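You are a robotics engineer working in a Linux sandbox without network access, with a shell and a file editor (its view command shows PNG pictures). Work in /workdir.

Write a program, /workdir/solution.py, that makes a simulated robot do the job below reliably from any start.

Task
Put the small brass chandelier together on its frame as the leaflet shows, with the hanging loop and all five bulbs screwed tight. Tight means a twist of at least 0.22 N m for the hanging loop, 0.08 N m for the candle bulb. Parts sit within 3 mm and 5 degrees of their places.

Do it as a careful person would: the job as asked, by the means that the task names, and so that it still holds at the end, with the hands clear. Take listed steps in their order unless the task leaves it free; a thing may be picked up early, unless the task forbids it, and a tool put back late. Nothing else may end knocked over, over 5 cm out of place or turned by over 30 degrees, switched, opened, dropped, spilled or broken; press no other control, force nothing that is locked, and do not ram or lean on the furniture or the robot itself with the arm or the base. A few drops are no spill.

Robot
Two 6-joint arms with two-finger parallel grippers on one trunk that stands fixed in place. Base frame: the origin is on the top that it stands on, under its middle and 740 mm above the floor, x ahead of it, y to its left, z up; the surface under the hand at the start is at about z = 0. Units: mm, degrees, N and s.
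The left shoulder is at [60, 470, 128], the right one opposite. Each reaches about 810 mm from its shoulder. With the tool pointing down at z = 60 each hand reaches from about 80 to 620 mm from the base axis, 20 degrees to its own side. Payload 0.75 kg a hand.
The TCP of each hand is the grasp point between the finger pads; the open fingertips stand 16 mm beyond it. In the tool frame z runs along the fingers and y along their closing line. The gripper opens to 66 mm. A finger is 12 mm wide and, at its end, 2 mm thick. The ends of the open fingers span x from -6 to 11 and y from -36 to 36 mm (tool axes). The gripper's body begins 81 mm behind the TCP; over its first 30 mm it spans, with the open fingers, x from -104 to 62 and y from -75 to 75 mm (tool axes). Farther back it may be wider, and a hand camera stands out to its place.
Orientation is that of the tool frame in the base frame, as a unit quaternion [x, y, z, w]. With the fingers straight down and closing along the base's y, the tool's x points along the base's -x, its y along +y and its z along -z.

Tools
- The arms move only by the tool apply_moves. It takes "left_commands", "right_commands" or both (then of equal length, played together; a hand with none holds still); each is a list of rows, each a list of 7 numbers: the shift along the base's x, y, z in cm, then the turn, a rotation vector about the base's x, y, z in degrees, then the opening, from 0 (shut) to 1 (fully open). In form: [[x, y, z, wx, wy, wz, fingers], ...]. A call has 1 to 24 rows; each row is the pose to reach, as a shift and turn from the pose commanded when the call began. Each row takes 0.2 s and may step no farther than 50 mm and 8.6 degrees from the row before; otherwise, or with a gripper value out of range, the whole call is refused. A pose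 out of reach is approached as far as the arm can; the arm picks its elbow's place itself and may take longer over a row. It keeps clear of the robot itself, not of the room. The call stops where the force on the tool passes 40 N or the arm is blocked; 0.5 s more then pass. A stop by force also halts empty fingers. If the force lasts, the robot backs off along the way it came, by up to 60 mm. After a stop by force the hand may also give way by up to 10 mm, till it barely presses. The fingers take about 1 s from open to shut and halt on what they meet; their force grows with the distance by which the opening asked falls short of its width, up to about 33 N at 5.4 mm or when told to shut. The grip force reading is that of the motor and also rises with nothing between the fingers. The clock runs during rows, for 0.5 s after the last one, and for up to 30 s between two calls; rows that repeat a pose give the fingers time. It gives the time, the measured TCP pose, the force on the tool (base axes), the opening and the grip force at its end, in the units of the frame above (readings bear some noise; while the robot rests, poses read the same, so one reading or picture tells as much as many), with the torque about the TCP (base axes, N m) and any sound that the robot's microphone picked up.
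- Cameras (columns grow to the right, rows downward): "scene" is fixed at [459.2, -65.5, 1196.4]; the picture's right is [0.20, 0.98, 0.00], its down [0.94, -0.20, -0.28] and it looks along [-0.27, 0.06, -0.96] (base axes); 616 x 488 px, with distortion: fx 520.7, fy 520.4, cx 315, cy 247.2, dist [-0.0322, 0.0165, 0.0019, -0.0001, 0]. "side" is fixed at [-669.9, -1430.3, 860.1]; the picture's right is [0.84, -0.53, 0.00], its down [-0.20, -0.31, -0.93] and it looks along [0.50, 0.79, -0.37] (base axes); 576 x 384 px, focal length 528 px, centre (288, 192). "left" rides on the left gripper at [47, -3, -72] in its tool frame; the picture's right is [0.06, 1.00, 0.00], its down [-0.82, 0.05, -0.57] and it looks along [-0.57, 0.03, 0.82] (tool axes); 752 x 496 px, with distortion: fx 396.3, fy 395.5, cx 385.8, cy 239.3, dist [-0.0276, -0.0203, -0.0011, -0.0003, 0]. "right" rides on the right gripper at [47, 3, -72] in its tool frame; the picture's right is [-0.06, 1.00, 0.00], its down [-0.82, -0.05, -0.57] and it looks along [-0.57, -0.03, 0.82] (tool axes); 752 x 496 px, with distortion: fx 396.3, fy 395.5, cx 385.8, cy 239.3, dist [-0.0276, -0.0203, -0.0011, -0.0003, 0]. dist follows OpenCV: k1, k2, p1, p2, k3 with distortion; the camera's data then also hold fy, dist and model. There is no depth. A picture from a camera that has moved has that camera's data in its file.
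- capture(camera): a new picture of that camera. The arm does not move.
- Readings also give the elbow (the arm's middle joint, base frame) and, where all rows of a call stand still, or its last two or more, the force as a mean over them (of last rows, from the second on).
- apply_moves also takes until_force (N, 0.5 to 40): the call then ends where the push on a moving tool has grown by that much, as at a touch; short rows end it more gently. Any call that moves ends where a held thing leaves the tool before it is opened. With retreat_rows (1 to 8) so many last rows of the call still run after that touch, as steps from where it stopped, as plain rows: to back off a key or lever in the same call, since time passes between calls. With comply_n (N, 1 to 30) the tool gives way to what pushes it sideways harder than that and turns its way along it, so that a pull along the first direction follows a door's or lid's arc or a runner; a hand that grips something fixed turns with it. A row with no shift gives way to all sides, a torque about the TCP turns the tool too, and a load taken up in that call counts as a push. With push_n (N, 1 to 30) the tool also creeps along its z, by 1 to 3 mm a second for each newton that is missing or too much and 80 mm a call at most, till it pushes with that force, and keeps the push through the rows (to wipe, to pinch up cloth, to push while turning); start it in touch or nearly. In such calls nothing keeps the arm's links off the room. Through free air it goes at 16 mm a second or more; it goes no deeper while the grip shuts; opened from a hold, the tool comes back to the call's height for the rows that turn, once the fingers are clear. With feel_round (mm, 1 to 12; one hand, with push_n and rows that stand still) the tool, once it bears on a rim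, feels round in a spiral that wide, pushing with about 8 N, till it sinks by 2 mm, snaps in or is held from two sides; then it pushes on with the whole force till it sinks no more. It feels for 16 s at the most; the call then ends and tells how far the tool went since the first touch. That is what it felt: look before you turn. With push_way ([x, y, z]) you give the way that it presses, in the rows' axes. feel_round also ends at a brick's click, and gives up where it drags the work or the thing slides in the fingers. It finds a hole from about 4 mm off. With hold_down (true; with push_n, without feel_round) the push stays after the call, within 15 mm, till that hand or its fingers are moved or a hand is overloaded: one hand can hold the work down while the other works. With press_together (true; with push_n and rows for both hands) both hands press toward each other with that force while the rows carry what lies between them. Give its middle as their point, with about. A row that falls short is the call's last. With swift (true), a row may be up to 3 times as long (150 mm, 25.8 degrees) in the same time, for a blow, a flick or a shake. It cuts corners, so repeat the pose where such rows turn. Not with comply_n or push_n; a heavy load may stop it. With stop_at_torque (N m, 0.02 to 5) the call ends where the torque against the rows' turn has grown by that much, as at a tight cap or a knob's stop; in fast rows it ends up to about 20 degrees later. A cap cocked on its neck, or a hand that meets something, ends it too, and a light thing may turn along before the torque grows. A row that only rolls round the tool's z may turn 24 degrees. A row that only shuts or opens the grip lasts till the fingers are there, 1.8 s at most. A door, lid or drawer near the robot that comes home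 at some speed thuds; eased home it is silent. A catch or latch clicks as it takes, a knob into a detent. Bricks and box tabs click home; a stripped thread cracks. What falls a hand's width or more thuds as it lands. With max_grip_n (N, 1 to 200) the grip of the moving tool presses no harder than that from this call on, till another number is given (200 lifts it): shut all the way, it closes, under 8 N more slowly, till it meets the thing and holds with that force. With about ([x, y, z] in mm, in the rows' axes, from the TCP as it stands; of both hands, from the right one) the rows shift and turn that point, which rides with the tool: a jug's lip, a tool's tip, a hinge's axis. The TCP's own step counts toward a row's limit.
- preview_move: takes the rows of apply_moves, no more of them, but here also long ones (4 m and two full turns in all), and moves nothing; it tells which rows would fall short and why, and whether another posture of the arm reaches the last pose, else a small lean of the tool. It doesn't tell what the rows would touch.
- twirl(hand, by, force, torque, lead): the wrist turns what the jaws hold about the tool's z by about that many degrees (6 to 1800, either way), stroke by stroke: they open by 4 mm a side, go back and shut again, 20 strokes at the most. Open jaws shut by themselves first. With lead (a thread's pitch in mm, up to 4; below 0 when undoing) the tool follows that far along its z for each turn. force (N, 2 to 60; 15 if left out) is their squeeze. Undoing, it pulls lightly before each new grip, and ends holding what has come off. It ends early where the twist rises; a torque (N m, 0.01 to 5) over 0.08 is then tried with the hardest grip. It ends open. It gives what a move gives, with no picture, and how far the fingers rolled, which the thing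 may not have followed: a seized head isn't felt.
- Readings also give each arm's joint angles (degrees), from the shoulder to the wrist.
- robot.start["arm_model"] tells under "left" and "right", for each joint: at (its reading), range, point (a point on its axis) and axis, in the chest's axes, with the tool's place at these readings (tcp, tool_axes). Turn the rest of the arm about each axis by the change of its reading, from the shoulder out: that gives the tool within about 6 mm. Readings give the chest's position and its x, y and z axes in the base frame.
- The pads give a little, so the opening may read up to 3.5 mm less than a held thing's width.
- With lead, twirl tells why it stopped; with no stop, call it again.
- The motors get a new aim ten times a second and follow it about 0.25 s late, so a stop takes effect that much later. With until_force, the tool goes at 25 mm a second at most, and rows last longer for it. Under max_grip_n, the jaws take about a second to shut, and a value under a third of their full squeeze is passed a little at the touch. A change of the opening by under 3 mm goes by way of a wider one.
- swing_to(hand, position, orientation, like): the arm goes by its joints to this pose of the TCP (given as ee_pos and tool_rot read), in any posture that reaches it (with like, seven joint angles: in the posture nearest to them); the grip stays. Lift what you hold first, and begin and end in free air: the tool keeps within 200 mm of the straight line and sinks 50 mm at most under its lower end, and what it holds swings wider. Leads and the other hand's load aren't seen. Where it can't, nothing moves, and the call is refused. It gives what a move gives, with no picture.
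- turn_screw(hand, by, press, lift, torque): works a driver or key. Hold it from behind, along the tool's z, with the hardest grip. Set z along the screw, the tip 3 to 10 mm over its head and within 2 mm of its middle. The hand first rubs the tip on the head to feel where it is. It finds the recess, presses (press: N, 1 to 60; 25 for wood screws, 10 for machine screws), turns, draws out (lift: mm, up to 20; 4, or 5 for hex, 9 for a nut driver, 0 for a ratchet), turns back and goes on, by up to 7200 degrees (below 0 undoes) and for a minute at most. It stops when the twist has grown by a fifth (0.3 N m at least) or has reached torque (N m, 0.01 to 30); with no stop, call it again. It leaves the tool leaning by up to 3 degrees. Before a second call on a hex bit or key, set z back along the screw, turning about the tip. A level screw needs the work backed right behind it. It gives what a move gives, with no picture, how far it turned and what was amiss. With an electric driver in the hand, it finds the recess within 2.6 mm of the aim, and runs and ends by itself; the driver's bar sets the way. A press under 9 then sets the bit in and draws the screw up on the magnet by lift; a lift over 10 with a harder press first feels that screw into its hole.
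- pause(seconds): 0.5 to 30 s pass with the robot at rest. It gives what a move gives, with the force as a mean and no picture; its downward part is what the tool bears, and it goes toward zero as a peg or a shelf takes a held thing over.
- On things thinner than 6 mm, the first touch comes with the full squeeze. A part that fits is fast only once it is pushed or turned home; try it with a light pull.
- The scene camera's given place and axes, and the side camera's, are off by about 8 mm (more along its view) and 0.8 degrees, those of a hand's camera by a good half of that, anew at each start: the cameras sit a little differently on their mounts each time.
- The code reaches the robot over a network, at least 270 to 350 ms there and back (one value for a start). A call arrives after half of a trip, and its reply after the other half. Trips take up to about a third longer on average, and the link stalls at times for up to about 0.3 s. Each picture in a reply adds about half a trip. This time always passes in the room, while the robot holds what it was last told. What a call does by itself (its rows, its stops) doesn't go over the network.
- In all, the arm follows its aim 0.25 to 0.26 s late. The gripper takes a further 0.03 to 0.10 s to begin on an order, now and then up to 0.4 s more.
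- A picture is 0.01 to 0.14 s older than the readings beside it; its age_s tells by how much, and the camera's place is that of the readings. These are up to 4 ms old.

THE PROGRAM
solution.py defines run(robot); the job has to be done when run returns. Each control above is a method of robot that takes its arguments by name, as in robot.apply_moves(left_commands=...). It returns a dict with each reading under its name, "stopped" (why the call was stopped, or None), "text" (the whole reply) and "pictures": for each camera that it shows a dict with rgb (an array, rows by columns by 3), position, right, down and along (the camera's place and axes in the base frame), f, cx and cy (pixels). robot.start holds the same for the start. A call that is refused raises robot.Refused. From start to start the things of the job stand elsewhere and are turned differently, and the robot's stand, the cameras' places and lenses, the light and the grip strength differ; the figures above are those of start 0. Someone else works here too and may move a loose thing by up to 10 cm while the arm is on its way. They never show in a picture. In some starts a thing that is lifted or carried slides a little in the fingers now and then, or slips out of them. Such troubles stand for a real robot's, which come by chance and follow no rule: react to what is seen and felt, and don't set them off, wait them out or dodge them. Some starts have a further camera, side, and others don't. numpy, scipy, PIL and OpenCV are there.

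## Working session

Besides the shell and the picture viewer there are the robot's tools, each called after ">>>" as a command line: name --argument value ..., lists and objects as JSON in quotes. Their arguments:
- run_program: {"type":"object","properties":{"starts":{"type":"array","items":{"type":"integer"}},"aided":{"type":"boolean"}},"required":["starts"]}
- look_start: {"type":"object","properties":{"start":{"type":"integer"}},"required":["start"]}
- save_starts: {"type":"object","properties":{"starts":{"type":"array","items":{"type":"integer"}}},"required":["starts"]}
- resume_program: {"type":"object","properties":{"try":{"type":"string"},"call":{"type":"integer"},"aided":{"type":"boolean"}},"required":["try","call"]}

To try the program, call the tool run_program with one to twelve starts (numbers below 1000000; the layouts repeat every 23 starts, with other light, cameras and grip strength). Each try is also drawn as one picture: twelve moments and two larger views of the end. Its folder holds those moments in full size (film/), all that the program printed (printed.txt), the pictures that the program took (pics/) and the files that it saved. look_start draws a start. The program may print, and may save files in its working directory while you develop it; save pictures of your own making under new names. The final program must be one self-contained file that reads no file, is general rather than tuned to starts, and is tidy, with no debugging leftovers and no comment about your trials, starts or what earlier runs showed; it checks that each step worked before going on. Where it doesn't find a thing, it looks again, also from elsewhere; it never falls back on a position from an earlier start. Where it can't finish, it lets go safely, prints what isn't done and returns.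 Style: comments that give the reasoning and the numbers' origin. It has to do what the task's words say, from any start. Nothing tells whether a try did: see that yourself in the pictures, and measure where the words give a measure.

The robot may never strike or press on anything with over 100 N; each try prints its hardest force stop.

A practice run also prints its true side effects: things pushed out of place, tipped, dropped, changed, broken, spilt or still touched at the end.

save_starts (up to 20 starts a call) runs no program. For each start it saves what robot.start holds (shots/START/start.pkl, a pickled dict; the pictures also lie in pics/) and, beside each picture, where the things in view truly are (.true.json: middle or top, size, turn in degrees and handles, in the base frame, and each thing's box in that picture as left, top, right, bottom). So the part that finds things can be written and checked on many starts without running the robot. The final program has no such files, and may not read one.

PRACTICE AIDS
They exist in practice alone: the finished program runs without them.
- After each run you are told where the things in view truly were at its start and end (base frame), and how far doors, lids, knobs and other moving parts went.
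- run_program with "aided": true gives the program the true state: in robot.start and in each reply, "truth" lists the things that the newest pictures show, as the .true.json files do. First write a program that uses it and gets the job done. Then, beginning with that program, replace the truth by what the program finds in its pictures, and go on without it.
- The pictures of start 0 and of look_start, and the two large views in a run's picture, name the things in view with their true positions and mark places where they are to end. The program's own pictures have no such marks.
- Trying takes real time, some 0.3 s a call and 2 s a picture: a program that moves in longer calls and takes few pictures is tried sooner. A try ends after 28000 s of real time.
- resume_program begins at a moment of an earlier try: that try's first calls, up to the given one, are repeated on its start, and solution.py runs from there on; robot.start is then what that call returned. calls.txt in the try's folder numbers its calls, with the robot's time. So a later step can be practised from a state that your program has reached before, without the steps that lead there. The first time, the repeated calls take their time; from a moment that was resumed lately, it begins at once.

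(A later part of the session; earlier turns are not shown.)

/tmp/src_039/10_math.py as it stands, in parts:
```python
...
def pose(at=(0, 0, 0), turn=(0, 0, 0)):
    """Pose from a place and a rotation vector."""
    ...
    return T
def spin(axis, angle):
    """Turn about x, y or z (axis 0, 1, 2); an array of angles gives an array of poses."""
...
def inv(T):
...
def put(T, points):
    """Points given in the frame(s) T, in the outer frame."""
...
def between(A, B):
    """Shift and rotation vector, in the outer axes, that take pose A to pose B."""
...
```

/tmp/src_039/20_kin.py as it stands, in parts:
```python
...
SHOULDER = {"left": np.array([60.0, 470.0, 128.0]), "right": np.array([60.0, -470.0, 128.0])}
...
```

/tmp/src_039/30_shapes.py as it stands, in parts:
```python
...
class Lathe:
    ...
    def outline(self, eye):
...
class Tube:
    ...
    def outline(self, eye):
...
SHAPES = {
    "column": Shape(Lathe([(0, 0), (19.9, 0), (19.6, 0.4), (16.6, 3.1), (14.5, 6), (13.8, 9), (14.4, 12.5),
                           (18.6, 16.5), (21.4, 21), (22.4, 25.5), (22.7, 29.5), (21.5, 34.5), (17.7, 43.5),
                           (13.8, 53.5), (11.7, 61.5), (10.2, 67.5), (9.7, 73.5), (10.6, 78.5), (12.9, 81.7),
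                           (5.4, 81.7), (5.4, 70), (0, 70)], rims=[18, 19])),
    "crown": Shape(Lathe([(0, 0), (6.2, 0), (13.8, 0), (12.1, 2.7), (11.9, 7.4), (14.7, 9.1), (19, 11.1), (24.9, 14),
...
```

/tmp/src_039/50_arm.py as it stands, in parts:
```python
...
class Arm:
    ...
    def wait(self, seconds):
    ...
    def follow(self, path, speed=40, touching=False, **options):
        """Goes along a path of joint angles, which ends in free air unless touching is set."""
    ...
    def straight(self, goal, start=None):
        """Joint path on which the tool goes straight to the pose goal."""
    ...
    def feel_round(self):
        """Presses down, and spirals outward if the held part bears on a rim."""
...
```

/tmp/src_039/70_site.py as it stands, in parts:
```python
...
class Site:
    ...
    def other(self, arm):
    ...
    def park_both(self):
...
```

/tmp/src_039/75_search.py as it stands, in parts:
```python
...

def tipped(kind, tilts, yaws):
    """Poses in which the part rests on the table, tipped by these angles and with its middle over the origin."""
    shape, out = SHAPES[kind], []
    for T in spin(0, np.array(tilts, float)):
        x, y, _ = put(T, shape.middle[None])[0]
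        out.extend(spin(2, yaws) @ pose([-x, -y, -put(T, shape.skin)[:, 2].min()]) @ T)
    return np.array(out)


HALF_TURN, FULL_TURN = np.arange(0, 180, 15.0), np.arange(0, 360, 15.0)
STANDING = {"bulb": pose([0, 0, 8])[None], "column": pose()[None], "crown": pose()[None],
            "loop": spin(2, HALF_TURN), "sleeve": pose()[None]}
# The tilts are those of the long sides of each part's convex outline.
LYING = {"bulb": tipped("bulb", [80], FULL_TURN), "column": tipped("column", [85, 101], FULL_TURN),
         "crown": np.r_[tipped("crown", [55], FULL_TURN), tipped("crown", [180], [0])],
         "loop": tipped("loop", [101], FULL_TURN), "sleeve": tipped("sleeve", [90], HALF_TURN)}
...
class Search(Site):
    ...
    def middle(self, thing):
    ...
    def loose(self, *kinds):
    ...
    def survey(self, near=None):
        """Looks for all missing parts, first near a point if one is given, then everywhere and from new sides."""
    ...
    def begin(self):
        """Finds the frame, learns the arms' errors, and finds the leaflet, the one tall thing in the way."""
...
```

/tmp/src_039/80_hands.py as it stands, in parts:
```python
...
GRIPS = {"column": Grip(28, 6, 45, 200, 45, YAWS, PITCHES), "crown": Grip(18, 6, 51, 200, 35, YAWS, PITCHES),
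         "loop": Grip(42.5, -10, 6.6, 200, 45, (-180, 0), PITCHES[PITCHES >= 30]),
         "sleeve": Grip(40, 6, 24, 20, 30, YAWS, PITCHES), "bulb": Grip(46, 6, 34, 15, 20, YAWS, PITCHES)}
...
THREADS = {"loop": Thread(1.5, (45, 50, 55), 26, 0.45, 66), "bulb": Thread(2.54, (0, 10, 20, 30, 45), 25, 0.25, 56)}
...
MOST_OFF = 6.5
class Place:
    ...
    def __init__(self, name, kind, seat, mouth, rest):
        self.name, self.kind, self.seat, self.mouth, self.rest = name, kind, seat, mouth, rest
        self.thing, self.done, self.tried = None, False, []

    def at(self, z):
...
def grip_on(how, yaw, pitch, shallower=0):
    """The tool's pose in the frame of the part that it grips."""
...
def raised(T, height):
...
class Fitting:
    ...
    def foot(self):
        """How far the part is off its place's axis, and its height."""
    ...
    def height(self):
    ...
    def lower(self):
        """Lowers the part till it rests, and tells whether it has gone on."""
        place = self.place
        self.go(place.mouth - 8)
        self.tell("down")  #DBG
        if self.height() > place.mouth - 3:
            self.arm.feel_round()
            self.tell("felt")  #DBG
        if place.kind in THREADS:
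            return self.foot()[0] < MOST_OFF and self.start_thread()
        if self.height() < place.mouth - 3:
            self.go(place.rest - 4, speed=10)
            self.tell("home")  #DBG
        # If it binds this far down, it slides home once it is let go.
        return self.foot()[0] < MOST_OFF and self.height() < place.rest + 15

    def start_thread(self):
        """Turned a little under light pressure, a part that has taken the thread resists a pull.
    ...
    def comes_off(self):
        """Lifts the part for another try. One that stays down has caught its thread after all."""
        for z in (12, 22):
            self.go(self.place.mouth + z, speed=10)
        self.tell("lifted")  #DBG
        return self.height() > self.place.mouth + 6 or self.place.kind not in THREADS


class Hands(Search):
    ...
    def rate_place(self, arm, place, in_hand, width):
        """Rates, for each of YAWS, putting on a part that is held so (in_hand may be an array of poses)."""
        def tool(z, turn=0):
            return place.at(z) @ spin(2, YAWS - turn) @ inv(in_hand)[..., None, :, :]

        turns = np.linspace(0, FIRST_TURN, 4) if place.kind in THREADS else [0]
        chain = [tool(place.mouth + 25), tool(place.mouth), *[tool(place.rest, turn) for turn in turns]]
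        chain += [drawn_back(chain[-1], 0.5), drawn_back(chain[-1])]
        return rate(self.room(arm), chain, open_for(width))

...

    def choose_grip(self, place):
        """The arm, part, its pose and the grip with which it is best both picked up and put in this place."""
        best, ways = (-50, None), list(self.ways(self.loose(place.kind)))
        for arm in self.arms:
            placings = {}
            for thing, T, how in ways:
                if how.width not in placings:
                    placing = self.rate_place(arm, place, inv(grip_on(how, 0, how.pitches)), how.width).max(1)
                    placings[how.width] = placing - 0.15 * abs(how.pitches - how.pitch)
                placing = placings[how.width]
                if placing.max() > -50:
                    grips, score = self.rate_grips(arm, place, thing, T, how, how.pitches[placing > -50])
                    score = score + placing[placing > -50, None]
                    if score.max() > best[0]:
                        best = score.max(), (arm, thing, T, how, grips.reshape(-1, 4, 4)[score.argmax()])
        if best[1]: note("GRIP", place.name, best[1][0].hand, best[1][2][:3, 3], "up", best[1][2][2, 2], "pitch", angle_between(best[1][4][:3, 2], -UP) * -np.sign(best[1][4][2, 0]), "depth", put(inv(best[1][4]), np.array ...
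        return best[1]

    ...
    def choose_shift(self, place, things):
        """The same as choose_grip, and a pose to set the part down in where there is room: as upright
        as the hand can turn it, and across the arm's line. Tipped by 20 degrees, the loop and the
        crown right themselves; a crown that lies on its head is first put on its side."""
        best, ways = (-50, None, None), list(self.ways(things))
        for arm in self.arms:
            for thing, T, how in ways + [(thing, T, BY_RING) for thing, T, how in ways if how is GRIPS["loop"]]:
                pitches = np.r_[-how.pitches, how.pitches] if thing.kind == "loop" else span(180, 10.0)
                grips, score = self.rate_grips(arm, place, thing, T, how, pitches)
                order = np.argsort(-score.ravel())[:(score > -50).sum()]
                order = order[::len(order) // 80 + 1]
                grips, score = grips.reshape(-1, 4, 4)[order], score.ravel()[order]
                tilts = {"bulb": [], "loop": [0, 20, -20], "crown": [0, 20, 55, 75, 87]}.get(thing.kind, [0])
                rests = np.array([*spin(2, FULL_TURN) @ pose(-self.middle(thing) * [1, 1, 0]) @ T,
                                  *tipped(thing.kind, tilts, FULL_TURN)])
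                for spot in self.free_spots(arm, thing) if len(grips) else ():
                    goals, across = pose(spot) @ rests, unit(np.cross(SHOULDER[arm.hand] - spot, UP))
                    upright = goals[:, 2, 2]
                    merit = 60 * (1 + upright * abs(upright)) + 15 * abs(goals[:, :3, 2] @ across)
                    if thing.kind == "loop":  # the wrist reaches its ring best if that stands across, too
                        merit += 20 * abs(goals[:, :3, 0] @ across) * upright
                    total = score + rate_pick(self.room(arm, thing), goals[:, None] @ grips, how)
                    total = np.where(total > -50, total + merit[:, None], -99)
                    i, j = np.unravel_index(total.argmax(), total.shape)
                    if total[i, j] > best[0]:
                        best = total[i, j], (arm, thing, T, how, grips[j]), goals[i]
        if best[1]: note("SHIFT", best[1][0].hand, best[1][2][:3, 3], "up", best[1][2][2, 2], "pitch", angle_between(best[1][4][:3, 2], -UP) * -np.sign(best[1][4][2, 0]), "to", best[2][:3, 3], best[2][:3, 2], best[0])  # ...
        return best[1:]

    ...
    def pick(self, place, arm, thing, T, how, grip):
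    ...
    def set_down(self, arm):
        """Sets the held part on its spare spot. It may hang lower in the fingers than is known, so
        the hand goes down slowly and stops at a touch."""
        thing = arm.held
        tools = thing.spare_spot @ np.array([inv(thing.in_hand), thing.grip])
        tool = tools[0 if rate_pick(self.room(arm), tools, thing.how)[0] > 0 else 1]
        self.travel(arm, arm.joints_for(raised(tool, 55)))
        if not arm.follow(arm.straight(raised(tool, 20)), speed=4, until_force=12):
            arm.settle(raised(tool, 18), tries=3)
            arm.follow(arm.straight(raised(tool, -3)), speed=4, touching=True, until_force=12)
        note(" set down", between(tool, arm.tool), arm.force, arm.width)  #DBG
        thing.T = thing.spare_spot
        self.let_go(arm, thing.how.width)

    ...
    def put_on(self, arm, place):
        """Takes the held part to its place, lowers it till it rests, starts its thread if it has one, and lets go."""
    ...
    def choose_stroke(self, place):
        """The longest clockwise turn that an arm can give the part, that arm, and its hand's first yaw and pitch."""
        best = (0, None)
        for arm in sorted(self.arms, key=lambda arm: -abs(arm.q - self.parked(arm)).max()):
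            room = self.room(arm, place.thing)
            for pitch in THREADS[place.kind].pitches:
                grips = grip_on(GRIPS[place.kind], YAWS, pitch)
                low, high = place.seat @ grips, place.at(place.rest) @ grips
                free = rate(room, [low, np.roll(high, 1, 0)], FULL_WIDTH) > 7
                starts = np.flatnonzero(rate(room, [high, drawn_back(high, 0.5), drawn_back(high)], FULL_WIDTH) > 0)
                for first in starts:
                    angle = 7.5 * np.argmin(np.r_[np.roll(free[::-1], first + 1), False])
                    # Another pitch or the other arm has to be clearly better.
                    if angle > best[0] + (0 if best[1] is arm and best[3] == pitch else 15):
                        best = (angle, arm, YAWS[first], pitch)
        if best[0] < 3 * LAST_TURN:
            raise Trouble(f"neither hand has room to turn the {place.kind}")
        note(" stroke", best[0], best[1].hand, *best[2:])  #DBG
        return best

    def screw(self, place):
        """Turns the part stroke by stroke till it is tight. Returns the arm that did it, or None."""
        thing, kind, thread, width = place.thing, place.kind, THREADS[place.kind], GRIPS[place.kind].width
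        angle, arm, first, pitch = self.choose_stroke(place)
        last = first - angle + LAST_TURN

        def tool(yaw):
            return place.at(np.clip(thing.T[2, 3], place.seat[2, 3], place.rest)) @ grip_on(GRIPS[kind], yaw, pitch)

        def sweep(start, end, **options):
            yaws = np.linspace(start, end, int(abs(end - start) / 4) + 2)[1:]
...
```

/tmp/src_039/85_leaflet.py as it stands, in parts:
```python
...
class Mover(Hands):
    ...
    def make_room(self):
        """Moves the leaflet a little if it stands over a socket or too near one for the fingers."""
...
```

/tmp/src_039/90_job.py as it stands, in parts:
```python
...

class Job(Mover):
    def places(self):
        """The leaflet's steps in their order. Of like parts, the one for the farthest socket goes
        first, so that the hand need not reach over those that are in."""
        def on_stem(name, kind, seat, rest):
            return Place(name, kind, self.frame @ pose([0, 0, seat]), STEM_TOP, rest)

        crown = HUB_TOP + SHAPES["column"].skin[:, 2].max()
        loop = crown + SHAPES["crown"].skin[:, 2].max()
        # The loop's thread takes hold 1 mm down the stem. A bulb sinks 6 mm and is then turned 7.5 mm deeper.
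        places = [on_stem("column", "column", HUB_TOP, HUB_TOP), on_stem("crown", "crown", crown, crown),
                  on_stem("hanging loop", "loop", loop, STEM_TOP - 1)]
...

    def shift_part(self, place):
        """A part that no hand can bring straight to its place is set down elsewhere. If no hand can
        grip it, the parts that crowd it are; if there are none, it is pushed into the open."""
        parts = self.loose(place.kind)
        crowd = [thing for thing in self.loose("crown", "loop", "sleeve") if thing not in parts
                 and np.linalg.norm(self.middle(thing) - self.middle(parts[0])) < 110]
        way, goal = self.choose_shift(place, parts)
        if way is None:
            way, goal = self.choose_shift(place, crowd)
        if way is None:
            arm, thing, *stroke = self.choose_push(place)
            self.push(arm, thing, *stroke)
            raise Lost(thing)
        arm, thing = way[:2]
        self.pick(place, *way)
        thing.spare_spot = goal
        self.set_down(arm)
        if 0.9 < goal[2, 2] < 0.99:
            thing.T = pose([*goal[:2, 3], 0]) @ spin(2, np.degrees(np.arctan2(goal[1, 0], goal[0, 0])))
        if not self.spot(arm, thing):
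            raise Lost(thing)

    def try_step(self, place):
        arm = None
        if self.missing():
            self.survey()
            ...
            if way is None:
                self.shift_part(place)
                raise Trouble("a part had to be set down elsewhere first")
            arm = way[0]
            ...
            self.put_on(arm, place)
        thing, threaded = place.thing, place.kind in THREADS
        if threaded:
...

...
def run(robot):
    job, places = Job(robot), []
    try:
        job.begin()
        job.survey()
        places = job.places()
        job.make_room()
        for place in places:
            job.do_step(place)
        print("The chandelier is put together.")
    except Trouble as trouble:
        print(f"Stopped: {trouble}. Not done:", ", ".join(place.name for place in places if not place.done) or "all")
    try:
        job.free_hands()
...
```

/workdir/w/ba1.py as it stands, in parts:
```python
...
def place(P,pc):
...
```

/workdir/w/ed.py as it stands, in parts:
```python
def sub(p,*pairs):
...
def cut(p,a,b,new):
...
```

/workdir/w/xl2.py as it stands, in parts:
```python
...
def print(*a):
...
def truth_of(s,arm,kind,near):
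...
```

```bash
cd /workdir; ls -la /tmp/ds_039*; ls -t /tmp/t*.py | head -20; grep -l "ds_" /tmp/t*.py; tail -22 runs/039_start7001/notes.txt | cut -c1-160; sed -n 1,60p runs/039_start10027/notes.txt | cut -c1-170
```

```text
-rw-r--r-- 1 agent agent 25746609 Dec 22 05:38 /tmp/ds_039_start7001.pkl
/tmp/t50.py
/tmp/t45.py
/tmp/t44.py
/tmp/t43.py
/tmp/t42.py
/tmp/t41.py
/tmp/t40.py
/tmp/t31.py
/tmp/t30.py
/tmp/t19.py
/tmp/t32.py
/tmp/t21.py
/tmp/t22.py
/tmp/t20.py
/tmp/t3.py
/tmp/t12.py
/tmp/t18.py
/tmp/t17.py
/tmp/t16.py
/tmp/t15.py
/tmp/t30.py
479   shut 32.1 [ 0.1  0.4 -0.3  0.2 -0.1  0.2] [-14.  -5.  -7.] 
480   swept -7.5 -149.78 [-0.2 -0.7 -1.3 -0.3 -0.4 -0. ] [-3.9  3.  -0.2] [  5. -11.   7.] 32.1 
485   shut 32.3 [ 0.7  0.1 -0.2  0.4 -0.   0.8] [ -8. -12. -10.] 
486   swept -7.5 -149.96 [-0.2 -1.  -1.1 -0.2 -0.4 -0. ] [-5.5  2.9 -1.3] [-13. -14.   8.] 32.3 
491   shut 32.7 [ 0.  -0.3 -0.2  0.2 -0.1  0.7] [-2. -5.  0.] 
492   swept -7.5 -150.02 [-0.2 -0.4 -1.3 -0.3 -0.5 -0. ] [-5.8  3.9 -2.3] [ -8. -17.  10.] 32.7 
497   shut 32.3 [-0.3 -0.3  0.1  0.  -0.4  0.3] [-8. -7. -8.] 
498   swept -7.5 -150.1 [ 0.1  0.2 -1.1 -0.2 -1.   0. ] [-5.2  2.9 -1. ] [  1. -29.   6.] 32.0 
503   shut 32.0 [ 0.3  0.   1.6 -0.  -0.2  0.3] [-11.  -6. -10.] 
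504   swept -7.5 -150.36 [-0.5 -0.5  0.6 -0.1 -0.7  0. ] [-5.6  3.7 -2.5] [  0. -31.   9.] 32.0 
509   shut 32.1 [ 0.5  0.3  1.2 -0.1 -0.2  0.8] [-18.  -9.  -5.] 
  STOP 510 stopped in row 5 (left hand): the torque grew by the amount asked; the commanded pose is now the measured one
511   swept -7.5 -36.69 [ 0.5  0.2  0.9 -0.9 -0.1  0. ] [ 1.9 -0.3 -3.5] [-28.  -1. -16.] 32.1 
512    try 3 [13. -7. 53.] 32.3 -1.07 
513    try 6 [ 0.  9. 54.] 32.3 -3.99 
517  spot [-0.6  0.  -0.2 -0.  -0.1 -0. ] 113 0.98 [k72]
517 DONE bulb 1 [ -0.6   0.   -0.2   0.   -0.1 -40.7] 
517 GRIP bulb 2 right [ 324.1 -287.6    8.3] up 1.0 pitch 50.0 depth 6.0 score 33.98 
522  spot [ 3.6 -1.5  0.7 -0.1 -0.2  0. ] 118 0.25 [k73]
bulb 2: the bulb is not where it was
Stopped: not found: bulb. Not done: bulb 2, bulb 3, bulb 4, bulb 5
cpu 983 calls 610
3 overview [306.6  19.5   0. ] [ 0.  -0.   0.3] 457 0.92 
27 frame [299.    9.3   0. ] [1, 1, 1, 1, 1, 1, 1, 1, 1, 1] 
27 leaflet 0.35 [ 484.8 -189.4] -107.81 1120 0.98 0.98 
58 found bulb [ 262.2 -231.1   51.8] up 1.0 score 0.51 207 0.94 
58 found crown [460.  261.1  11.6] up 1.0 score 0.63 154 0.94 
58 found column [356.3 154.6  40.7] up 1.0 score 0.62 412 0.92 
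58 found bulb [ 221.6 -292.9   51.8] up 1.0 score 0.5 152 0.91 
58 found bulb [ 188.5 -235.8   51.8] up 1.0 score 0.45 174 0.87 
58 found sleeve [105.2 227.8  28.6] up 1.0 score 0.46 174 0.85 
58 found bulb [ 228.7 -174.3   51.8] up 1.0 score 0.44 210 0.81 
58 found loop [276.9 429.1  26.2] up 1.0 score 0.4 222 0.79 
58 found sleeve [ 50.4 194.5  28.6] up 1.0 score 0.42 146 0.79 
58 found bulb [ 155.3 -178.9   51.9] up 1.0 score 0.39 190 0.77 
58 found sleeve [315.6 288.9  28.6] up 1.0 score 0.56 381 0.77 
58 found sleeve [301.9 348.4  28.7] up 1.0 score 0.51 302 0.72 
58 found sleeve [110.5 332.2  28.7] up 1.0 score 0.41 169 0.69 
58 holder [ 216.7 -219.3   -0.4] 804 0.96 
58 leaflet off [0. 0. 0. 0. 0. 0.] 45.98 
58 GRIP column left [356.3 154.7  -0.1] up 1.0 pitch 45.0 depth 6.0 score 42.87 
61  spot [-0.2  0.6 -0.3 -0.2  0.  -0. ] 189 0.94 [k0]
63  spot [-0.2  0.1 -0.2  0.4 -0.1 -0. ] 271 0.87 [k1]
68  shut 44.4 [ 0.  -0.7  1.  -0.  -0.3 -0.6] 
70  held [-0.6 -0.  -0.5  0.   0. ] 179 0.13 est tilt 0.33 [k2]
column: the column does not sit in the fingers as it should
  STOP 72 stopped in row 8 (left hand): the force on the tool changed by as much as was asked; the commanded pose now lies on the row's line, as far along as the tool got
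73  set down [ 0.6 -3.4 51.8 -1.  -0.2  0.5] [-1.   0.4 -0.3] 20.2 
76 GRIP column left [355.9 155.4  -0.6] up 1.0 pitch 35.0 depth 6.0 score 40.38 
79  spot [ 0.2  5.6 -3.7 -0.2  0.  -0. ] 181 0.08 [k3]
column: the column is not where it was
95 found column [336.7 164.6  40.2] up 1.0 score 0.6 549 0.91 
95 GRIP column left [336.8 164.6  -0.7] up 1.0 pitch 45.0 depth 6.0 score 42.87 
98  spot [-0.3  0.1 -0.1 -0.1  0.3 -0. ] 187 0.93 [k4]
100  spot [ 0.5 -0.1 -0.   0.4 -0.3  0. ] 269 0.81 [k5]
102  shut 45.8 [-0.5  0.1 -1.3 -0.5  0.6  0.1] 
104  held [ 0.1 -0.4 -0.   0.2  1.1] 216 0.85 est tilt 1.28 [k6]
107  held [ 0.1 -0.   0.2 -0.1 -0.1] 214 0.86 est tilt 0.65 [k7]
107  local [-0.3  0.2  0.4  0.   0.  -0.1] 103 0.91 [k8]
110    over [ 0.4 -0.7  5.1] tilt [-0.2 -0.1] F [ 0.6 -5.  -1.2] w 45.8 
111    down [-0.8 -0.2 -8.6] tilt [0.1 0.2] F [ 0.3 -1.6 -1.8] w 45.8 
112    home [  -0.3   -0.2 -114.9] tilt [-0.2  0.8] F [ 0.5 -2.1 -0.2] w 45.5 
116  spot [-0.3  0.  -1.1  0.  -0.   0. ] 159 0.96 [k9]
116 DONE column [ -0.3   0.   -1.1  -0.   -0.  141.9] 
116 GRIP crown left [460.  261.1  -0.2] up 1.0 pitch 35.0 depth 6.0 score 35.38 
119  spot [-0.1  0.5 -0.1 -0.4 -0.  -0. ] 121 0.93 [k10]
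121  spot [-0.1 -0.3 -0.5  0.3  0.1 -0. ] 191 0.93 [k11]
127  shut 51.8 [-0.5 -0.2  0.  -0.  -0.1  0.1] 
129  held [-0.4 -0.6 -0.4 -0.1 -0. ] 158 0.91 est tilt 0.39 [k12]
131  held [ 0.   0.1 -0.  -0.  -0.1] 157 0.9 est tilt 0.94 [k13]
131  local [ 0.1  0.  -0.  -0.  -0.   0.1] 174 0.89 [k14]
133    over [ 0.5 -0.5  6.1] tilt [-0.1 -0.4] F [ 1.3 -2.3  0.3] w 51.8 
134    down [ -0.4   0.1 -11.8] tilt [ 0.2 -0.4] F [ 1.7 -2.2  0.9] w 51.8 
135    home [  0.1   0.  -34.2] tilt [0.2 0.3] F [0.1 2.7 6.6] w 51.8 
139  spot [ 0.4  0.3  0.1 -0.3  0.   0. ] 121 0.93 [k15]
139 DONE crown [  0.4   0.3   0.1  -0.3  -0.1 -44.7] 
139 GRIP hanging loop left [277.  429.2  -0.2] up 1.0 pitch 35.0 depth -10.0 score 41.18 
142  spot [ 0.9 -0.3 -0.4 -0.   0.   0.6] 92 0.8 [k16]
144  spot [-0.1 -0.3 -0.2 -0.3  0.1  0. ] 203 0.85 [k17]
148  shut 5.8 [ 0.3 -0.6 -0.  -0.2  0.1 -0. ] 
150  held [ 0.   0.4 -0.2 -0.   0. ] 123 0.85 est tilt 0.32 [k18]
152  held [ 0.2  0.1 -0.2 -0.   0.1] 128 0.86 est tilt 0.38 [k19]
```

```bash
cd /workdir; python3 - <<'E'
import glob,re
import numpy as np
D=[]
for f in sorted(glob.glob('runs/03[3469]_start*/printed.txt')):
    L=open(f).read().split('\n'); kind=None
    for i,l in enumerate(L):
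        if ' GRIP ' in l: kind=l.split()[2]
        if kind=='bulb' and '   down [' in l:
            v=[float(x) for x in re.findall(r'-?\d+\.?\d*',l.split('down')[1])]
            nxt=[x for x in L[i+1:i+9] if re.search('felt|lifted|stroke',x)]
            D.append((v[2],np.hypot(v[0],v[1]),[x.split()[1] for x in nxt][:2],f.split('/')[1]))
D.sort()
print(len(D)); print(np.round([d[0] for d in D],1)); 
for d in D:
    if d[0]>-4.6 or d[2][:1]!=['stroke']: print(d)
E
```

```text
102
[-7.2 -7.1 -7.1 -7.1 -7.  -7.  -7.  -7.  -6.9 -6.9 -6.8 -6.7 -6.7 -6.7
 -6.7 -6.7 -6.7 -6.6 -6.6 -6.6 -6.6 -6.6 -6.6 -6.6 -6.6 -6.5 -6.5 -6.4
 -6.4 -6.4 -6.4 -6.4 -6.4 -6.4 -6.3 -6.3 -6.3 -6.3 -6.3 -6.2 -6.2 -6.2
 -6.2 -6.2 -6.2 -6.2 -6.1 -6.1 -6.1 -6.1 -6.1 -6.1 -6.1 -6.1 -6.1 -6.1
 -6.1 -6.1 -6.1 -6.  -6.  -6.  -6.  -6.  -6.  -6.  -6.  -5.9 -5.9 -5.9
 -5.9 -5.9 -5.9 -5.9 -5.8 -5.8 -5.8 -5.8 -5.8 -5.7 -5.7 -5.6 -5.6 -5.6
 -5.6 -5.6 -5.3 -5.3 -5.2 -5.2 -5.2 -5.2 -5.1 -4.7 -4.5 -4.1 -4.1 -4.
 -3.8 -3.4 -3.  -2.8]
(-4.5, np.float64(1.2206555615733703), ['stroke'], '036_start7016')
(-4.1, np.float64(0.7810249675906654), ['stroke'], '036_start7004')
(-4.1, np.float64(1.0295630140987), ['lifted'], '034_start135')
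(-4.0, np.float64(0.41231056256176607), ['stroke'], '033_start8')
(-3.8, np.float64(0.9219544457292888), ['stroke'], '039_start10006')
(-3.4, np.float64(1.131370849898476), ['stroke'], '034_start183')
(-3.0, np.float64(0.4), ['felt', 'stroke'], '034_start2001')
(-2.8, np.float64(1.1), ['felt', 'stroke'], '036_start7004')
```

```bash
cd /workdir; export OMP_NUM_THREADS=1; python3 - <<'E'
import sys; sys.path.insert(0,'w')
from ed import *
sub('80_hands.py',
("""        self.thing, self.done, self.tried = None, False, []
""","""        self.thread = THREADS.get(kind)
        self.thing, self.done, self.tried = None, False, []
"""),
("""        if place.kind in THREADS:
            return self.foot()[0] < MOST_OFF and self.start_thread()""","""        if place.thread:
            return self.foot()[0] < MOST_OFF and self.start_thread()"""),
("self.height() < place.rest + 15\n","self.height() < min(place.rest + 15, place.mouth - 4)\n"),
("self.place.mouth + 6 or self.place.kind not in THREADS","self.place.mouth + 6 or not self.place.thread"),
("if place.kind in THREADS else [0]","if place.thread else [0]"),
("THREADS[place.kind].pitches","place.thread.pitches"),
("place.thing, place.kind, THREADS[place.kind], GRIPS","place.thing, place.kind, place.thread, GRIPS"),
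("""    def choose_grip(self, place):
        \"\"\"The arm, part, its pose and the grip with which it is best both picked up and put in this place.\"\"\"
        best, ways = (-50, None), list(self.ways(self.loose(place.kind)))
""","""    def loose_on(self, place):
        \"\"\"The parts that stand loose on this place.\"\"\"
        return [thing for thing in self.loose(place.kind)
                if np.linalg.norm((thing.T - place.seat)[:2, 3]) < 10 and thing.T[2, 3] > place.seat[2, 3] - 5]

    def parts_for(self, place):
        return self.loose_on(place) or self.loose(place.kind)

    def choose_grip(self, place):
        \"\"\"The arm, part, its pose and the grip with which it is best both picked up and put in this place.\"\"\"
        best, ways = (-50, None), list(self.ways(self.parts_for(place)))
"""),
("""                    placing = self.rate_place(arm, place, inv(grip_on(how, 0, how.pitches)), how.width).max(1)
""","""                    # The hand has to get there even if the part swings a little between the fingers.
                    grips = grip_on(how, 0, how.pitches + [[-3], [3]])
                    placing = self.rate_place(arm, place, inv(grips), how.width).max(2).min(0)
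"""),
("""                tilts = {"bulb": [], "loop": [0, 20, -20], "crown": [0, 20, 55, 75, 87]}.get(thing.kind, [0])
                rests = np.array([*spin(2, FULL_TURN) @ pose(-self.middle(thing) * [1, 1, 0]) @ T,
                                  *tipped(thing.kind, tilts, FULL_TURN)])
""","""                tilts = {"bulb": [80], "loop": [0, 20, -20], "crown": [0, 20, 55, 75, 87]}.get(thing.kind, [0])
                rests = tipped(thing.kind, tilts, FULL_TURN)
                if T[2, 2] < 0.9:
                    rests = np.r_[rests, spin(2, FULL_TURN) @ on_table(thing.kind, T)]
"""),
("""            arm.follow(arm.straight(raised(tool, -3)), speed=4, touching=True, until_force=12)
""","""            arm.follow(arm.straight(raised(tool, -3)), speed=4, touching=True, until_force=12)
            if thing.kind == "bulb" and thing.spare_spot[2, 2] > 0.9 and between(tool, arm.tool)[2] > 4:
                arm.feel_round()  # its foot has met the rim of its hole
"""),
)
cut('75_search.py','def tipped(','HALF_TURN, FULL_TURN','''def on_table(kind, T):
    """The pose T, shifted so that the part rests on the table with its middle over the origin."""
    x, y, _ = put(T, SHAPES[kind].middle[None])[0]
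    return pose([-x, -y, -put(T, SHAPES[kind].skin)[:, 2].min()]) @ T


def tipped(kind, tilts, yaws):
    """Such poses for the part tipped by these angles."""
    return np.concatenate([spin(2, yaws) @ on_table(kind, spin(0, float(tilt))) for tilt in tilts])


''')
sub('75_search.py',
("""# The tilts are those of the long sides of each part's convex outline.
LYING = {"bulb": tipped("bulb", [80], FULL_TURN), "column": tipped("column", [85, 101], FULL_TURN),
""","""# The tilts are those of the long sides of each part's convex outline. A bulb may lie on its holder, too.
LYING = {"bulb": np.concatenate([pose([0, 0, z]) @ tipped("bulb", [80], FULL_TURN) for z in (0, 22)]),
         "column": tipped("column", [85, 101], FULL_TURN),
"""))
sub('90_job.py',
("""    def shift_part(self, place):""",'''    def hand_over(self, place):
        """A bulb can't stand on the table. If the hand that gets at it does not reach its socket, it
        stands it in the free socket that both hands reach best. Tells whether there was one."""
        free = [other for other in self.steps if other.kind == "bulb" and other is not place and not other.thing]
        if place.kind != "bulb" or not free or any(map(self.loose_on, free)):
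            return False
        stand = copy.copy(min(free, key=lambda other: max(np.linalg.norm(other.seat[:3, 3] - shoulder)
                                                          for shoulder in SHOULDER.values())))
        stand.thread, stand.tried = None, []
        way = self.choose_grip(stand)
        if way:
            self.pick(stand, *way)
            self.put_on(way[0], stand)
            stand.thing.place = None
        return bool(way)

    def shift_part(self, place):'''),
("        parts = self.loose(place.kind)\n","        parts = self.parts_for(place)\n"),
("""                self.shift_part(place)
""","""                if not self.hand_over(place):
                    self.shift_part(place)
"""),
("thing, threaded = place.thing, place.kind in THREADS","thing, threaded = place.thing, bool(place.thread)"),
("""    job, places = Job(robot), []
""","""    job = Job(robot)
"""),
("        places = job.places()\n","        job.steps = job.places()\n"),
("for place in places:\n            job.do_step","for place in job.steps:\n            job.do_step"),
("""        print(f"Stopped: {trouble}. Not done:", ", ".join(place.name for place in places if not place.done) or "all")
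""","""        left = [place.name for place in job.steps if not place.done]
        print(f"Stopped: {trouble}. Not done:", ", ".join(left) or "all")
"""),
("""class Job(Mover):
""","""class Job(Mover):
    steps = ()

"""))
E
cat > /tmp/x50.py <<'E'
def xrun(sp):
    job=Job(sp); job.begin(); job.survey(); job.steps=job.places(); job.make_room()
    pl=job.steps[8]
    for i in range(2):
        pl=job.steps[8+i]
        print('hand over',job.hand_over(pl))
        th=[t for t in job.loose('bulb') if t.T[2,3]>100][0]
        a=job.right
        truth_of(job,a,'bulb',job.middle(th)); a.wait(5); truth_of(job,a,'bulb',job.middle(th))
        job.parts_for=lambda p:[th]
        way=job.choose_grip(pl); del job.parts_for
        job.pick(pl,*way); job.put_on(way[0],pl); pl.done=True
    # back into the holder with a wrong idea of the hole
    for off in (3,-3.5):
        pl=job.steps[12]; way=job.choose_grip(pl); job.pick(pl,*way); th=way[1]; T0=th.spare_spot; th.spare_spot=pose([off,1,0])@T0; job.set_down(way[0]); th.T=T0
        truth_of(job,way[0],'bulb',job.middle(th))
    job.park_both()
E
python3 w/mk.py /tmp/x50.py
```

```text
(no output)
```

>>> run_program --starts '[7001,7004]' --aided true

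```text
start 7001: the program ran to its end; ended at 533 s after 194 calls; force stops 0; side effects: none; picture: runs/040_start7001/film.png
truly, at the start (base frame, mm): brass column middle [260.0, 141.0, 41.0], turned -56.0 degrees; brass crown middle [473.0, 241.0, 12.0], turned -74.0 degrees; candle sleeve middle [213.0, 428.0, 29.0], turned -86.0 degrees; candle sleeve middle [132.0, 328.0, 29.0], turned -95.0 degrees; candle sleeve middle [167.0, 205.0, 29.0], turned -111.0 degrees; candle sleeve middle [215.0, 321.0, 29.0], turned -102.0 degrees; candle sleeve middle [207.0, 269.0, 29.0], turned -107.0 degrees; hanging loop middle [266.0, 457.0, 27.0], turned -84.0 degrees; candle bulb middle [313.0, -173.0, 52.0], turned -121.0 degrees; candle bulb middle [279.0, -229.0, 52.0], turned -121.0 degrees; candle bulb middle [245.0, -285.0, 52.0], turned -121.0 degrees; candle bulb middle [352.0, -235.0, 52.0], turned -121.0 degrees; candle bulb middle [318.0, -291.0, 52.0], turned -121.0 degrees; bulb holder middle [307.0, -246.0, 11.0], turned -121.0 degrees; leaflet middle [563.0, -288.0, 133.0], turned -89.0 degrees
truly, at the end (base frame, mm): brass column middle [260.0, 141.0, 41.0], turned -56.0 degrees; brass crown middle [473.0, 241.0, 12.0], turned -74.0 degrees; candle sleeve middle [213.0, 428.0, 29.0], turned -86.0 degrees; candle sleeve middle [132.0, 328.0, 29.0], turned -95.0 degrees; candle sleeve middle [167.0, 205.0, 29.0], turned -111.0 degrees; candle sleeve middle [215.0, 321.0, 29.0], turned -102.0 degrees; candle sleeve middle [207.0, 269.0, 29.0], turned -107.0 degrees; hanging loop middle [266.0, 457.0, 27.0], turned -84.0 degrees; candle bulb middle [313.0, -173.0, 52.0], turned -122.0 degrees; candle bulb middle [279.0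, -229.0, 52.0], turned -122.0 degrees; candle bulb middle [304.0, 151.0, 189.0], turned -80.0 degrees; candle bulb middle [352.0, -235.0, 52.0], turned -122.0 degrees; candle bulb middle [470.0, 97.0, 189.0], turned -51.0 degrees; bulb holder middle [307.0, -247.0, 11.0], turned -122.0 degrees; leaflet middle [563.0, -288.0, 133.0], turned -89.0 degrees; tall side middle [320.0, 724.0, 51.0], turned 0.0 degrees
hand over True
hand over True
cpu 250 calls 194

start 7004: the program ran to its end; ended at 537 s after 205 calls; force stops 0; side effects: none; picture: runs/040_start7004/film.png
truly, at the start (base frame, mm): brass column middle [355.0, 242.0, 41.0], turned -99.0 degrees; brass crown middle [470.0, 293.0, 12.0], turned -80.0 degrees; candle sleeve middle [184.0, 363.0, 29.0], turned 120.0 degrees; candle sleeve middle [132.0, 306.0, 29.0], turned -104.0 degrees; candle sleeve middle [240.0, 322.0, 29.0], turned -117.0 degrees; candle sleeve middle [189.0, 293.0, 29.0], turned -119.0 degrees; candle sleeve middle [285.0, 224.0, 29.0], turned -58.0 degrees; hanging loop middle [336.0, 340.0, 27.0], turned -76.0 degrees; candle bulb middle [299.0, -314.0, 52.0], turned -52.0 degrees; candle bulb middle [340.0, -366.0, 52.0], turned -52.0 degrees; candle bulb middle [381.0, -418.0, 52.0], turned -52.0 degrees; candle bulb middle [371.0, -300.0, 52.0], turned -52.0 degrees; candle bulb middle [412.0, -351.0, 52.0], turned -52.0 degrees; bulb holder middle [366.0, -346.0, 11.0], turned -52.0 degrees; leaflet middle [594.0, -196.0, 133.0], turned -91.0 degrees
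truly, at the end (base frame, mm): brass column middle [355.0, 242.0, 41.0], turned -99.0 degrees; brass crown middle [470.0, 293.0, 12.0], turned -80.0 degrees; candle sleeve middle [184.0, 363.0, 29.0], turned 120.0 degrees; candle sleeve middle [132.0, 306.0, 29.0], turned -104.0 degrees; candle sleeve middle [240.0, 322.0, 29.0], turned -117.0 degrees; candle sleeve middle [189.0, 293.0, 29.0], turned -119.0 degrees; candle sleeve middle [285.0, 224.0, 29.0], turned -58.0 degrees; hanging loop middle [336.0, 340.0, 27.0], turned -76.0 degrees; candle bulb middle [304.0, 151.0, 189.0], turned 8.0 degrees; candle bulb middle [340.0, -366.0, 52.0], turned -52.0 degrees; candle bulb middle [381.0, -418.0, 52.0], turned -52.0 degrees; candle bulb middle [470.0, 97.0, 189.0], turned 56.0 degrees; candle bulb middle [411.0, -351.0, 52.0], turned -51.0 degrees; bulb holder middle [365.0, -346.0, 11.0], turned -52.0 degrees; tall side middle [320.0, 724.0, 51.0], turned 0.0 degrees
hand over True
hand over True
cpu 237 calls 205
```

```bash
cd /workdir; for s in 7001 7004; do awk '/GRIP bulb/{f=1} f' runs/040_start$s/notes.txt | cut -c1-190; echo; done
```

```text
57 GRIP bulb 4 right [ 323.4 -288.8    8. ] up 1.0 pitch 20.0 depth 6.0 score 43.0 
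60  spot [-0.2 -0.4  0.4  0.1  0.   0. ] 95 0.99 [k0] est-truth [5.2 1.8 0.2] tilt 0
62  spot [ 0.4  0.1 -0.4  0.1 -0.3 -0. ] 170 0.95 [k1] est-truth [ 5.4  1.8 -0.2] tilt 0
66  shut 32.4 [ 1.   0.8  1.6  0.3 -0.6  0.3] 
68  held [-0.2 -0.7 -0.3 -0.2 -0.1] 128 0.89 est tilt 0.4 [k2] est-truth [ 5.5  2.3 -0.6] tilt 0
70  held [ 0.2  0.   0.   0.  -0. ] 129 0.93 est tilt 0.12 [k3] est-truth [ 3.2  0.7 -0.4] tilt 0
70  local [ 0.  -0.   0.  -0.   0.1  0. ] 534 0.93 [k4]
72    over [-0.3  0.4  5.8] tilt [ 0.1 -0.2] F [ 0.9 -0.1  0.9] w 32.4 
73    down [ 0.3  0.5 -6.3] tilt [-0.2 -0.1] F [-0.4 -3.8  8.3] w 32.3 
74    home [ 0.3  0.2 -6.3] tilt [-0.1  0.3] F [-2.1 -5.3 10.4] w 32.3 
hand over True
   truth {'centre': [202.0, 10.0, 190.0], 'yaw': -120.0, 'tilt': 0, 'foot_top_z': [146.0, 234.0]}
   truth {'centre': [202.0, 10.0, 190.0], 'yaw': -120.0, 'tilt': 0, 'foot_top_z': [146.0, 234.0]}
80 GRIP bulb 1 left [205.   12.  145.5] up 1.0 pitch 25.0 depth 6.0 score 42.25 
85  spot [ 0.1  0.1  0.1 -0.1  0.1 -0. ] 103 1.0 [k5] est-truth [ 3.1  2.2 -0.6] tilt 0
87  spot [-0.7 -0.4 -0.7  0.   0.4 -0. ] 182 0.93 [k6] est-truth [ 2.7  1.8 -1.3] tilt 0
89  shut 32.4 [-0.7 -0.5 -1.3 -0.1 -0.5  0. ] 
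91  held [-0.1 -0.1  1.4 -1.1 -1.1] 134 0.94 est tilt 1.5 [k7] est-truth [ 2.2  1.3 -1.8] tilt 1
93  held [ 0.1 -0.1 -0.  -0.1  0. ] 134 0.98 est tilt 0.36 [k8] est-truth [ 2.2  3.3 -0.9] tilt 1
93  local [ 0.3 -0.5  0.1  0.  -0.1  0.1] 81 0.98 [k9]
95    over [ 0.1 -0.3  5.2] tilt [ 0.  -0.3] F [ 2.2 -1.6  0.8] w 32.5 
96    down [ 0.6 -0.8 -7.2] tilt [-0.2  0.3] F [ 1.2 -2.1 -0.4] w 32.2 
98    turned [-0.5 -1.2 -7.6] tilt [0.  0.6] F [-5.8  4.4  2.2] w 32.2 
99    pulled [-0.5 -0.1 -7.4] tilt [ 0.  -0.8] F [-2.7  1.5 -8.9] w 32.2 
102 GRIP bulb 4 right [ 249.7 -283.2    8. ] up 1.0 pitch 20.0 depth 6.0 score 43.0 
107  spot [ 0.   0.8  0.5 -0.  -0.1  0. ] 94 1.0 [k10] est-truth [4.6 2.7 0.3] tilt 0
109  spot [ 0.3 -0.1 -0.8  0.   0.1 -0. ] 150 0.91 [k11] est-truth [ 4.9  2.5 -0.4] tilt 0
114  shut 32.4 [ 1.7  0.   1.6  0.3 -0.2 -0.2] 
116  held [ 0.1  0.4 -0.1 -0.  -0. ] 128 0.95 est tilt 0.52 [k12] est-truth [ 5.4  2.3 -0.8] tilt 0
118  held [ 0.3  0.  -0.1  0.  -0.1] 128 0.8 est tilt 0.14 [k13] est-truth [ 2.2  2.1 -0.1] tilt 0
118  local [-0.1  0.1  0.   0.  -0.   0. ] 529 0.95 [k14]
120    over [ 0.4 -0.1  6.5] tilt [-0.1 -0. ] F [1.1 1.6 0.2] w 32.4 
121    down [ 0.3  0.2 -5.8] tilt [-0.2 -0.2] F [-1.5  0.6  6.6] w 32.4 
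122    home [ 0.2 -0.  -5.8] tilt [-0.1  0.1] F [-1.7 -1.4  5.7] w 32.4 
hand over True
   truth {'centre': [202.0, 10.0, 190.0], 'yaw': -91.0, 'tilt': 0, 'foot_top_z': [146.0, 234.0]}
   truth {'centre': [202.0, 10.0, 190.0], 'yaw': -91.0, 'tilt': 0, 'foot_top_z': [146.0, 234.0]}
128 GRIP bulb 2 left [205.   12.  145.5] up 1.0 pitch 20.0 depth 6.0 score 43.0 
133  spot [-0.1  0.4  0.1 -0.   0.  -0. ] 100 0.99 [k15] est-truth [ 2.8  2.5 -0.5] tilt 0
135  spot [ 0.2 -0.3 -0.5  0.1 -0.1  0. ] 178 0.86 [k16] est-truth [ 3.   2.1 -1. ] tilt 0
137  shut 31.6 [-0.6 -0.4 -0.8 -0.2  0.3 -0.3] 
139  held [-0.2 -0.2  0.7 -0.9 -1.8] 129 0.91 est tilt 1.41 [k17] est-truth [ 2.8  1.9 -2.4] tilt 1
141  held [-0.  -0.1  0.1 -0.1 -0. ] 128 0.94 est tilt 0.11 [k18] est-truth [ 1.8  1.9 -1.2] tilt 1
141  local [-0.  -0.2 -0.3 -0.1 -0.   0. ] 453 0.93 [k19]
142    over [-0.6 -0.3  8.5] tilt [0.2 0.4] F [ 1.8 -2.8  0. ] w 32.0 
143    down [-0.1  0.2 -6.9] tilt [ 0.3 -0. ] F [-1.1  2.4  8.3] w 32.0 
145    turned [-0.3  0.9 -7.3] tilt [ 0.3 -0.6] F [-3.8  4.2  2.8] w 32.0 
146    pulled [ 0.8  1.  -6.8] tilt [-1.  -0.6] F [ -1.   -0.3 -14.8] w 32.2 
149 GRIP bulb 5 right [ 357.4 -232.1    8. ] up 1.0 pitch 20.0 depth 6.0 score 43.0 
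154  spot [-0.7  0.3  0.3 -0.  -0.  -0. ] 96 0.96 [k20] est-truth [4.7 3.2 0.1] tilt 0
156  spot [ 0.9 -0.2 -0.3 -0.1 -0.1  0. ] 169 0.9 [k21] est-truth [ 5.5  3.1 -0.2] tilt 0
163  shut 32.4 [-0.8 -0.5 -1.4 -0.2  0.   0.1] 
165  held [ 0.1 -1.   0.3 -0.4  0.2] 126 0.94 est tilt 0.45 [k22] est-truth [ 5.2  2.9 -0.8] tilt 0
  STOP 169 stopped in row 7 (right hand): the force on the tool changed by as much as was asked; the commanded pose now lies on the row's line, as far along as the tool got
170  set down [-1.2 -0.3 -0.3 -0.5  0.1  0.1] [-0.7 -0.6  0.9] 32.5 
   truth {'centre': [354.0, -235.0, 52.0], 'yaw': -122.0, 'tilt': 0, 'foot_top_z': [8.0, 96.0]}
174 GRIP bulb 5 right [ 357.6 -232.1    7.9] up 1.0 pitch 20.0 depth 6.0 score 43.0 
177  spot [ 0.6  0.3  0.4 -0.   0.1 -0. ] 94 0.96 [k23] est-truth [4.1 3.3 0.2] tilt 0
179  spot [ 0.9 -0.  -0.6  0.1 -0.2  0. ] 149 0.93 [k24] est-truth [ 4.9  3.2 -0.4] tilt 0
182  shut 33.3 [ 0.1 -0.1 -0.3  0.1  0.  -0.1] 
184  held [-0.  -0.1 -0.  -0.2  0. ] 129 0.95 est tilt 0.59 [k25] est-truth [ 4.9  3.  -0.6] tilt 1
188  set down [ 1.  -1.3 -0.2 -0.2 -0.2  0.1] [-1.9 -0.7 11.2] 33.3 
   truth {'centre': [352.0, -235.0, 52.0], 'yaw': -122.0, 'tilt': 0, 'foot_top_z': [8.0, 96.0]}
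cpu 250 calls 194

59 GRIP bulb 4 right [ 369.2 -298.6    7.9] up 1.0 pitch 20.0 depth 6.0 score 43.0 
62  spot [ 0.7  0.1  0.5 -0.1 -0.  -0. ] 96 0.96 [k0] est-truth [-1.1  1.6  0.2] tilt 0
64  spot [-0.4 -0.3 -0.3 -0.3  0.3 -0. ] 172 0.86 [k1] est-truth [-1.3  1.6 -0.1] tilt 0
71  shut 32.7 [-0.2 -0.4 -0.4  0.1 -0.1 -0.1] 
73  held [ 0.1  0.1 -0.3 -0.1 -0. ] 127 0.92 est tilt 0.24 [k2] est-truth [-1.6  1.   0. ] tilt 0
75  held [ 0.   0.   0.1  0.  -0. ] 130 0.86 est tilt 0.4 [k3] est-truth [-2.9  0.6 -0.8] tilt 1
75  local [-0.   0.1 -0.1 -0.  -0.  -0. ] 443 0.96 [k4]
76    over [-0.4  0.1  7.5] tilt [ 0.1 -0.1] F [0.4 0.5 1.2] w 32.7 
77    down [ 0.3 -0.  -6.1] tilt [ 0.4 -0.1] F [-1.1 -1.3 10.1] w 32.7 
78    home [ 0.1 -0.  -6.1] tilt [0.5 0. ] F [-0.5 -1.1  9.8] w 32.7 
hand over True
   truth {'centre': [202.0, 10.0, 190.0], 'yaw': 75.0, 'tilt': 0, 'foot_top_z': [146.0, 234.0]}
   truth {'centre': [202.0, 10.0, 190.0], 'yaw': 75.0, 'tilt': 0, 'foot_top_z': [146.0, 234.0]}
84 GRIP bulb 1 left [200.3  10.9 145.5] up 1.0 pitch 25.0 depth 6.0 score 42.25 
89  spot [ 0.   0.2  0.4  0.1 -0.  -0. ] 100 1.0 [k5] est-truth [-1.6  1.  -0.3] tilt 0
91  spot [ 0.4 -0.8 -0.7 -0.3 -0.2 -0. ] 176 0.91 [k6] est-truth [-1.4  0.5 -1. ] tilt 0
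97  shut 32.5 [-0.4  0.   1.5 -0.2  0.2  0. ] 
99  held [-1.5  0.1  2.2  0.2 -0.1] 135 0.86 est tilt 0.51 [k7] est-truth [-0.6  0.2 -1.5] tilt 1
101  held [ 0.3  0.  -0.  -0.  -0. ] 133 0.83 est tilt 0.41 [k8] est-truth [-1.1  1.3 -1.6] tilt 1
101  local [ 0.4  0.3 -0.   0.1  0.   0. ] 109 0.94 [k9]
104    over [-0.2 -0.7  5.4] tilt [-0.  0.] F [ 3.3 -4.5  1.3] w 32.3 
105    down [-0.1 -0.3 -6.6] tilt [0.  0.1] F [ 4.7 -4.3  2. ] w 32.6 
107    turned [-0.6 -1.2 -6.8] tilt [0.4 0.5] F [-2.1 -0.2 -2.2] w 32.5 
108    pulled [-0.9  0.5 -6.4] tilt [ 0.5 -1.4] F [  0.   -1.3 -14.1] w 32.5 
111 GRIP bulb 4 right [ 296.9 -313.2    8. ] up 1.0 pitch 20.0 depth 6.0 score 43.0 
116  spot [ 0.6 -0.   0.4 -0.1 -0.1 -0. ] 96 0.99 [k10] est-truth [-1.5  0.8  0.2] tilt 0
118  spot [-0.4 -0.2 -0.4 -0.2  0.1 -0. ] 164 0.94 [k11] est-truth [-1.8  0.8 -0.2] tilt 0
124  shut 31.9 [ 0.3  0.2  0.2 -0.  -0.  -0.1] 
126  held [ 0.1  0.2 -0.2 -0.  -0. ] 126 0.9 est tilt 0.47 [k12] est-truth [-2.2  0.7 -0.9] tilt 0
128  held [-0.1  0.1  0.3  0.1 -0. ] 128 0.88 est tilt 0.31 [k13] est-truth [-2.2  0.9 -0.7] tilt 1
128  local [ 0.1  0.1 -0.1  0.  -0.  -0.1] 424 0.97 [k14]
130    over [0.7 0.3 5.4] tilt [-0.1 -0.1] F [1.3 4.9 1. ] w 31.9 
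131    down [ 0.3 -0.  -6.2] tilt [0.1 0.3] F [-0.4  2.4  3. ] w 31.9 
132    home [-0.  -0.3 -6.2] tilt [0.3 0.6] F [-1.5  0.3  7.4] w 31.9 
hand over True
   truth {'centre': [202.0, 10.0, 190.0], 'yaw': 68.0, 'tilt': 0, 'foot_top_z': [146.0, 234.0]}
   truth {'centre': [202.0, 10.0, 190.0], 'yaw': 68.0, 'tilt': 0, 'foot_top_z': [146.0, 234.0]}
138 GRIP bulb 2 left [200.3  10.9 145.5] up 1.0 pitch 20.0 depth 6.0 score 43.0 
143  spot [ 0.   0.2  0.5  0.1  0.1 -0. ] 98 1.0 [k15] est-truth [-1.6  1.  -0.2] tilt 0
145  spot [ 0.5 -0.5 -0.7 -0.2 -0.3 -0. ] 170 0.91 [k16] est-truth [-1.3  0.6 -0.9] tilt 0
148  shut 32.5 [-0.5  0.3 -0.7  0.2  0.3  0. ] 
150  held [-0.8  0.1  1.7  0.2 -1.6] 128 0.95 est tilt 1.31 [k17] est-truth [-1.8  0.8 -0.6] tilt 0
152  held [ 0.3 -0.1 -0.4 -0.   0. ] 130 0.96 est tilt 0.36 [k18] est-truth [-1.3  1.1 -0. ] tilt 1
152  local [ 0.2 -0.1  0.1  0.1  0.  -0.1] 423 0.95 [k19]
153    over [ 0.3 -0.5 10.6] tilt [ 0.3 -0.2] F [-0.7  0.2  1.1] w 32.5 
154    down [ 0.  -0.2 -6. ] tilt [-0.3  0.2] F [-2.4  5.7 10.4] w 32.6 
156    turned [-1.   0.3 -6.5] tilt [0.6 0.1] F [-4.7  4.4  2.8] w 32.2 
157    pulled [ 0.4  0.8 -6.2] tilt [-1.1 -0.2] F [ -2.8  -1.1 -18.2] w 32.2 
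160 GRIP bulb 5 right [ 410.1 -350.4    8. ] up 1.0 pitch 20.0 depth 6.0 score 43.0 
165  spot [ 0.5  0.3  0.2 -0.1 -0.1 -0. ] 95 0.96 [k20] est-truth [-1.4  0.9  0.1] tilt 0
167  spot [-0.2 -0.4 -0.3 -0.3  0.1 -0. ] 171 0.85 [k21] est-truth [-1.5  0.7 -0.2] tilt 0
174  shut 33.3 [ 0.8  1.3  1.3  0.3 -0.3 -0.5] 
176  held [ 0.5  0.2 -0.2  0.3 -2.1] 128 0.93 est tilt 2.15 [k22] est-truth [-1.5  1.5 -0.6] tilt 1
  STOP 180 stopped in row 7 (right hand): the force on the tool changed by as much as was asked; the commanded pose now lies on the row's line, as far along as the tool got
181  set down [-1.6 -0.3  0.   0.   0.   0.2] [1.  0.6 2.2] 33.3 
   truth {'centre': [413.0, -351.0, 52.0], 'yaw': -52.0, 'tilt': 0, 'foot_top_z': [8.0, 96.0]}
185 GRIP bulb 5 right [ 410.4 -350.6    7.9] up 1.0 pitch 20.0 depth 6.0 score 43.0 
188  spot [ 0.9  0.7  0.4  0.  -0.1  0. ] 97 0.99 [k23] est-truth [-1.6  1.4  0.2] tilt 0
190  spot [ 0.4 -0.4 -0.4 -0.1 -0.   0. ] 161 0.98 [k24] est-truth [-1.3  1.1 -0.2] tilt 0
193  shut 32.8 [-0.4 -1.3 -0.9 -0.1 -0.1 -0.3] 
195  held [ 0.6 -0.5 -0.1 -0.1 -1.3] 128 0.95 est tilt 1.59 [k25] est-truth [-2.3  1.4  0. ] tilt 0
199  set down [ 0.5 -0.4 -0.1 -0.3 -0.2  0.3] [-0.2  0.   8.8] 32.8 
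   truth {'centre': [411.0, -351.0, 52.0], 'yaw': -51.0, 'tilt': 0, 'foot_top_z': [8.0, 96.0]}
cpu 237 calls 205
```

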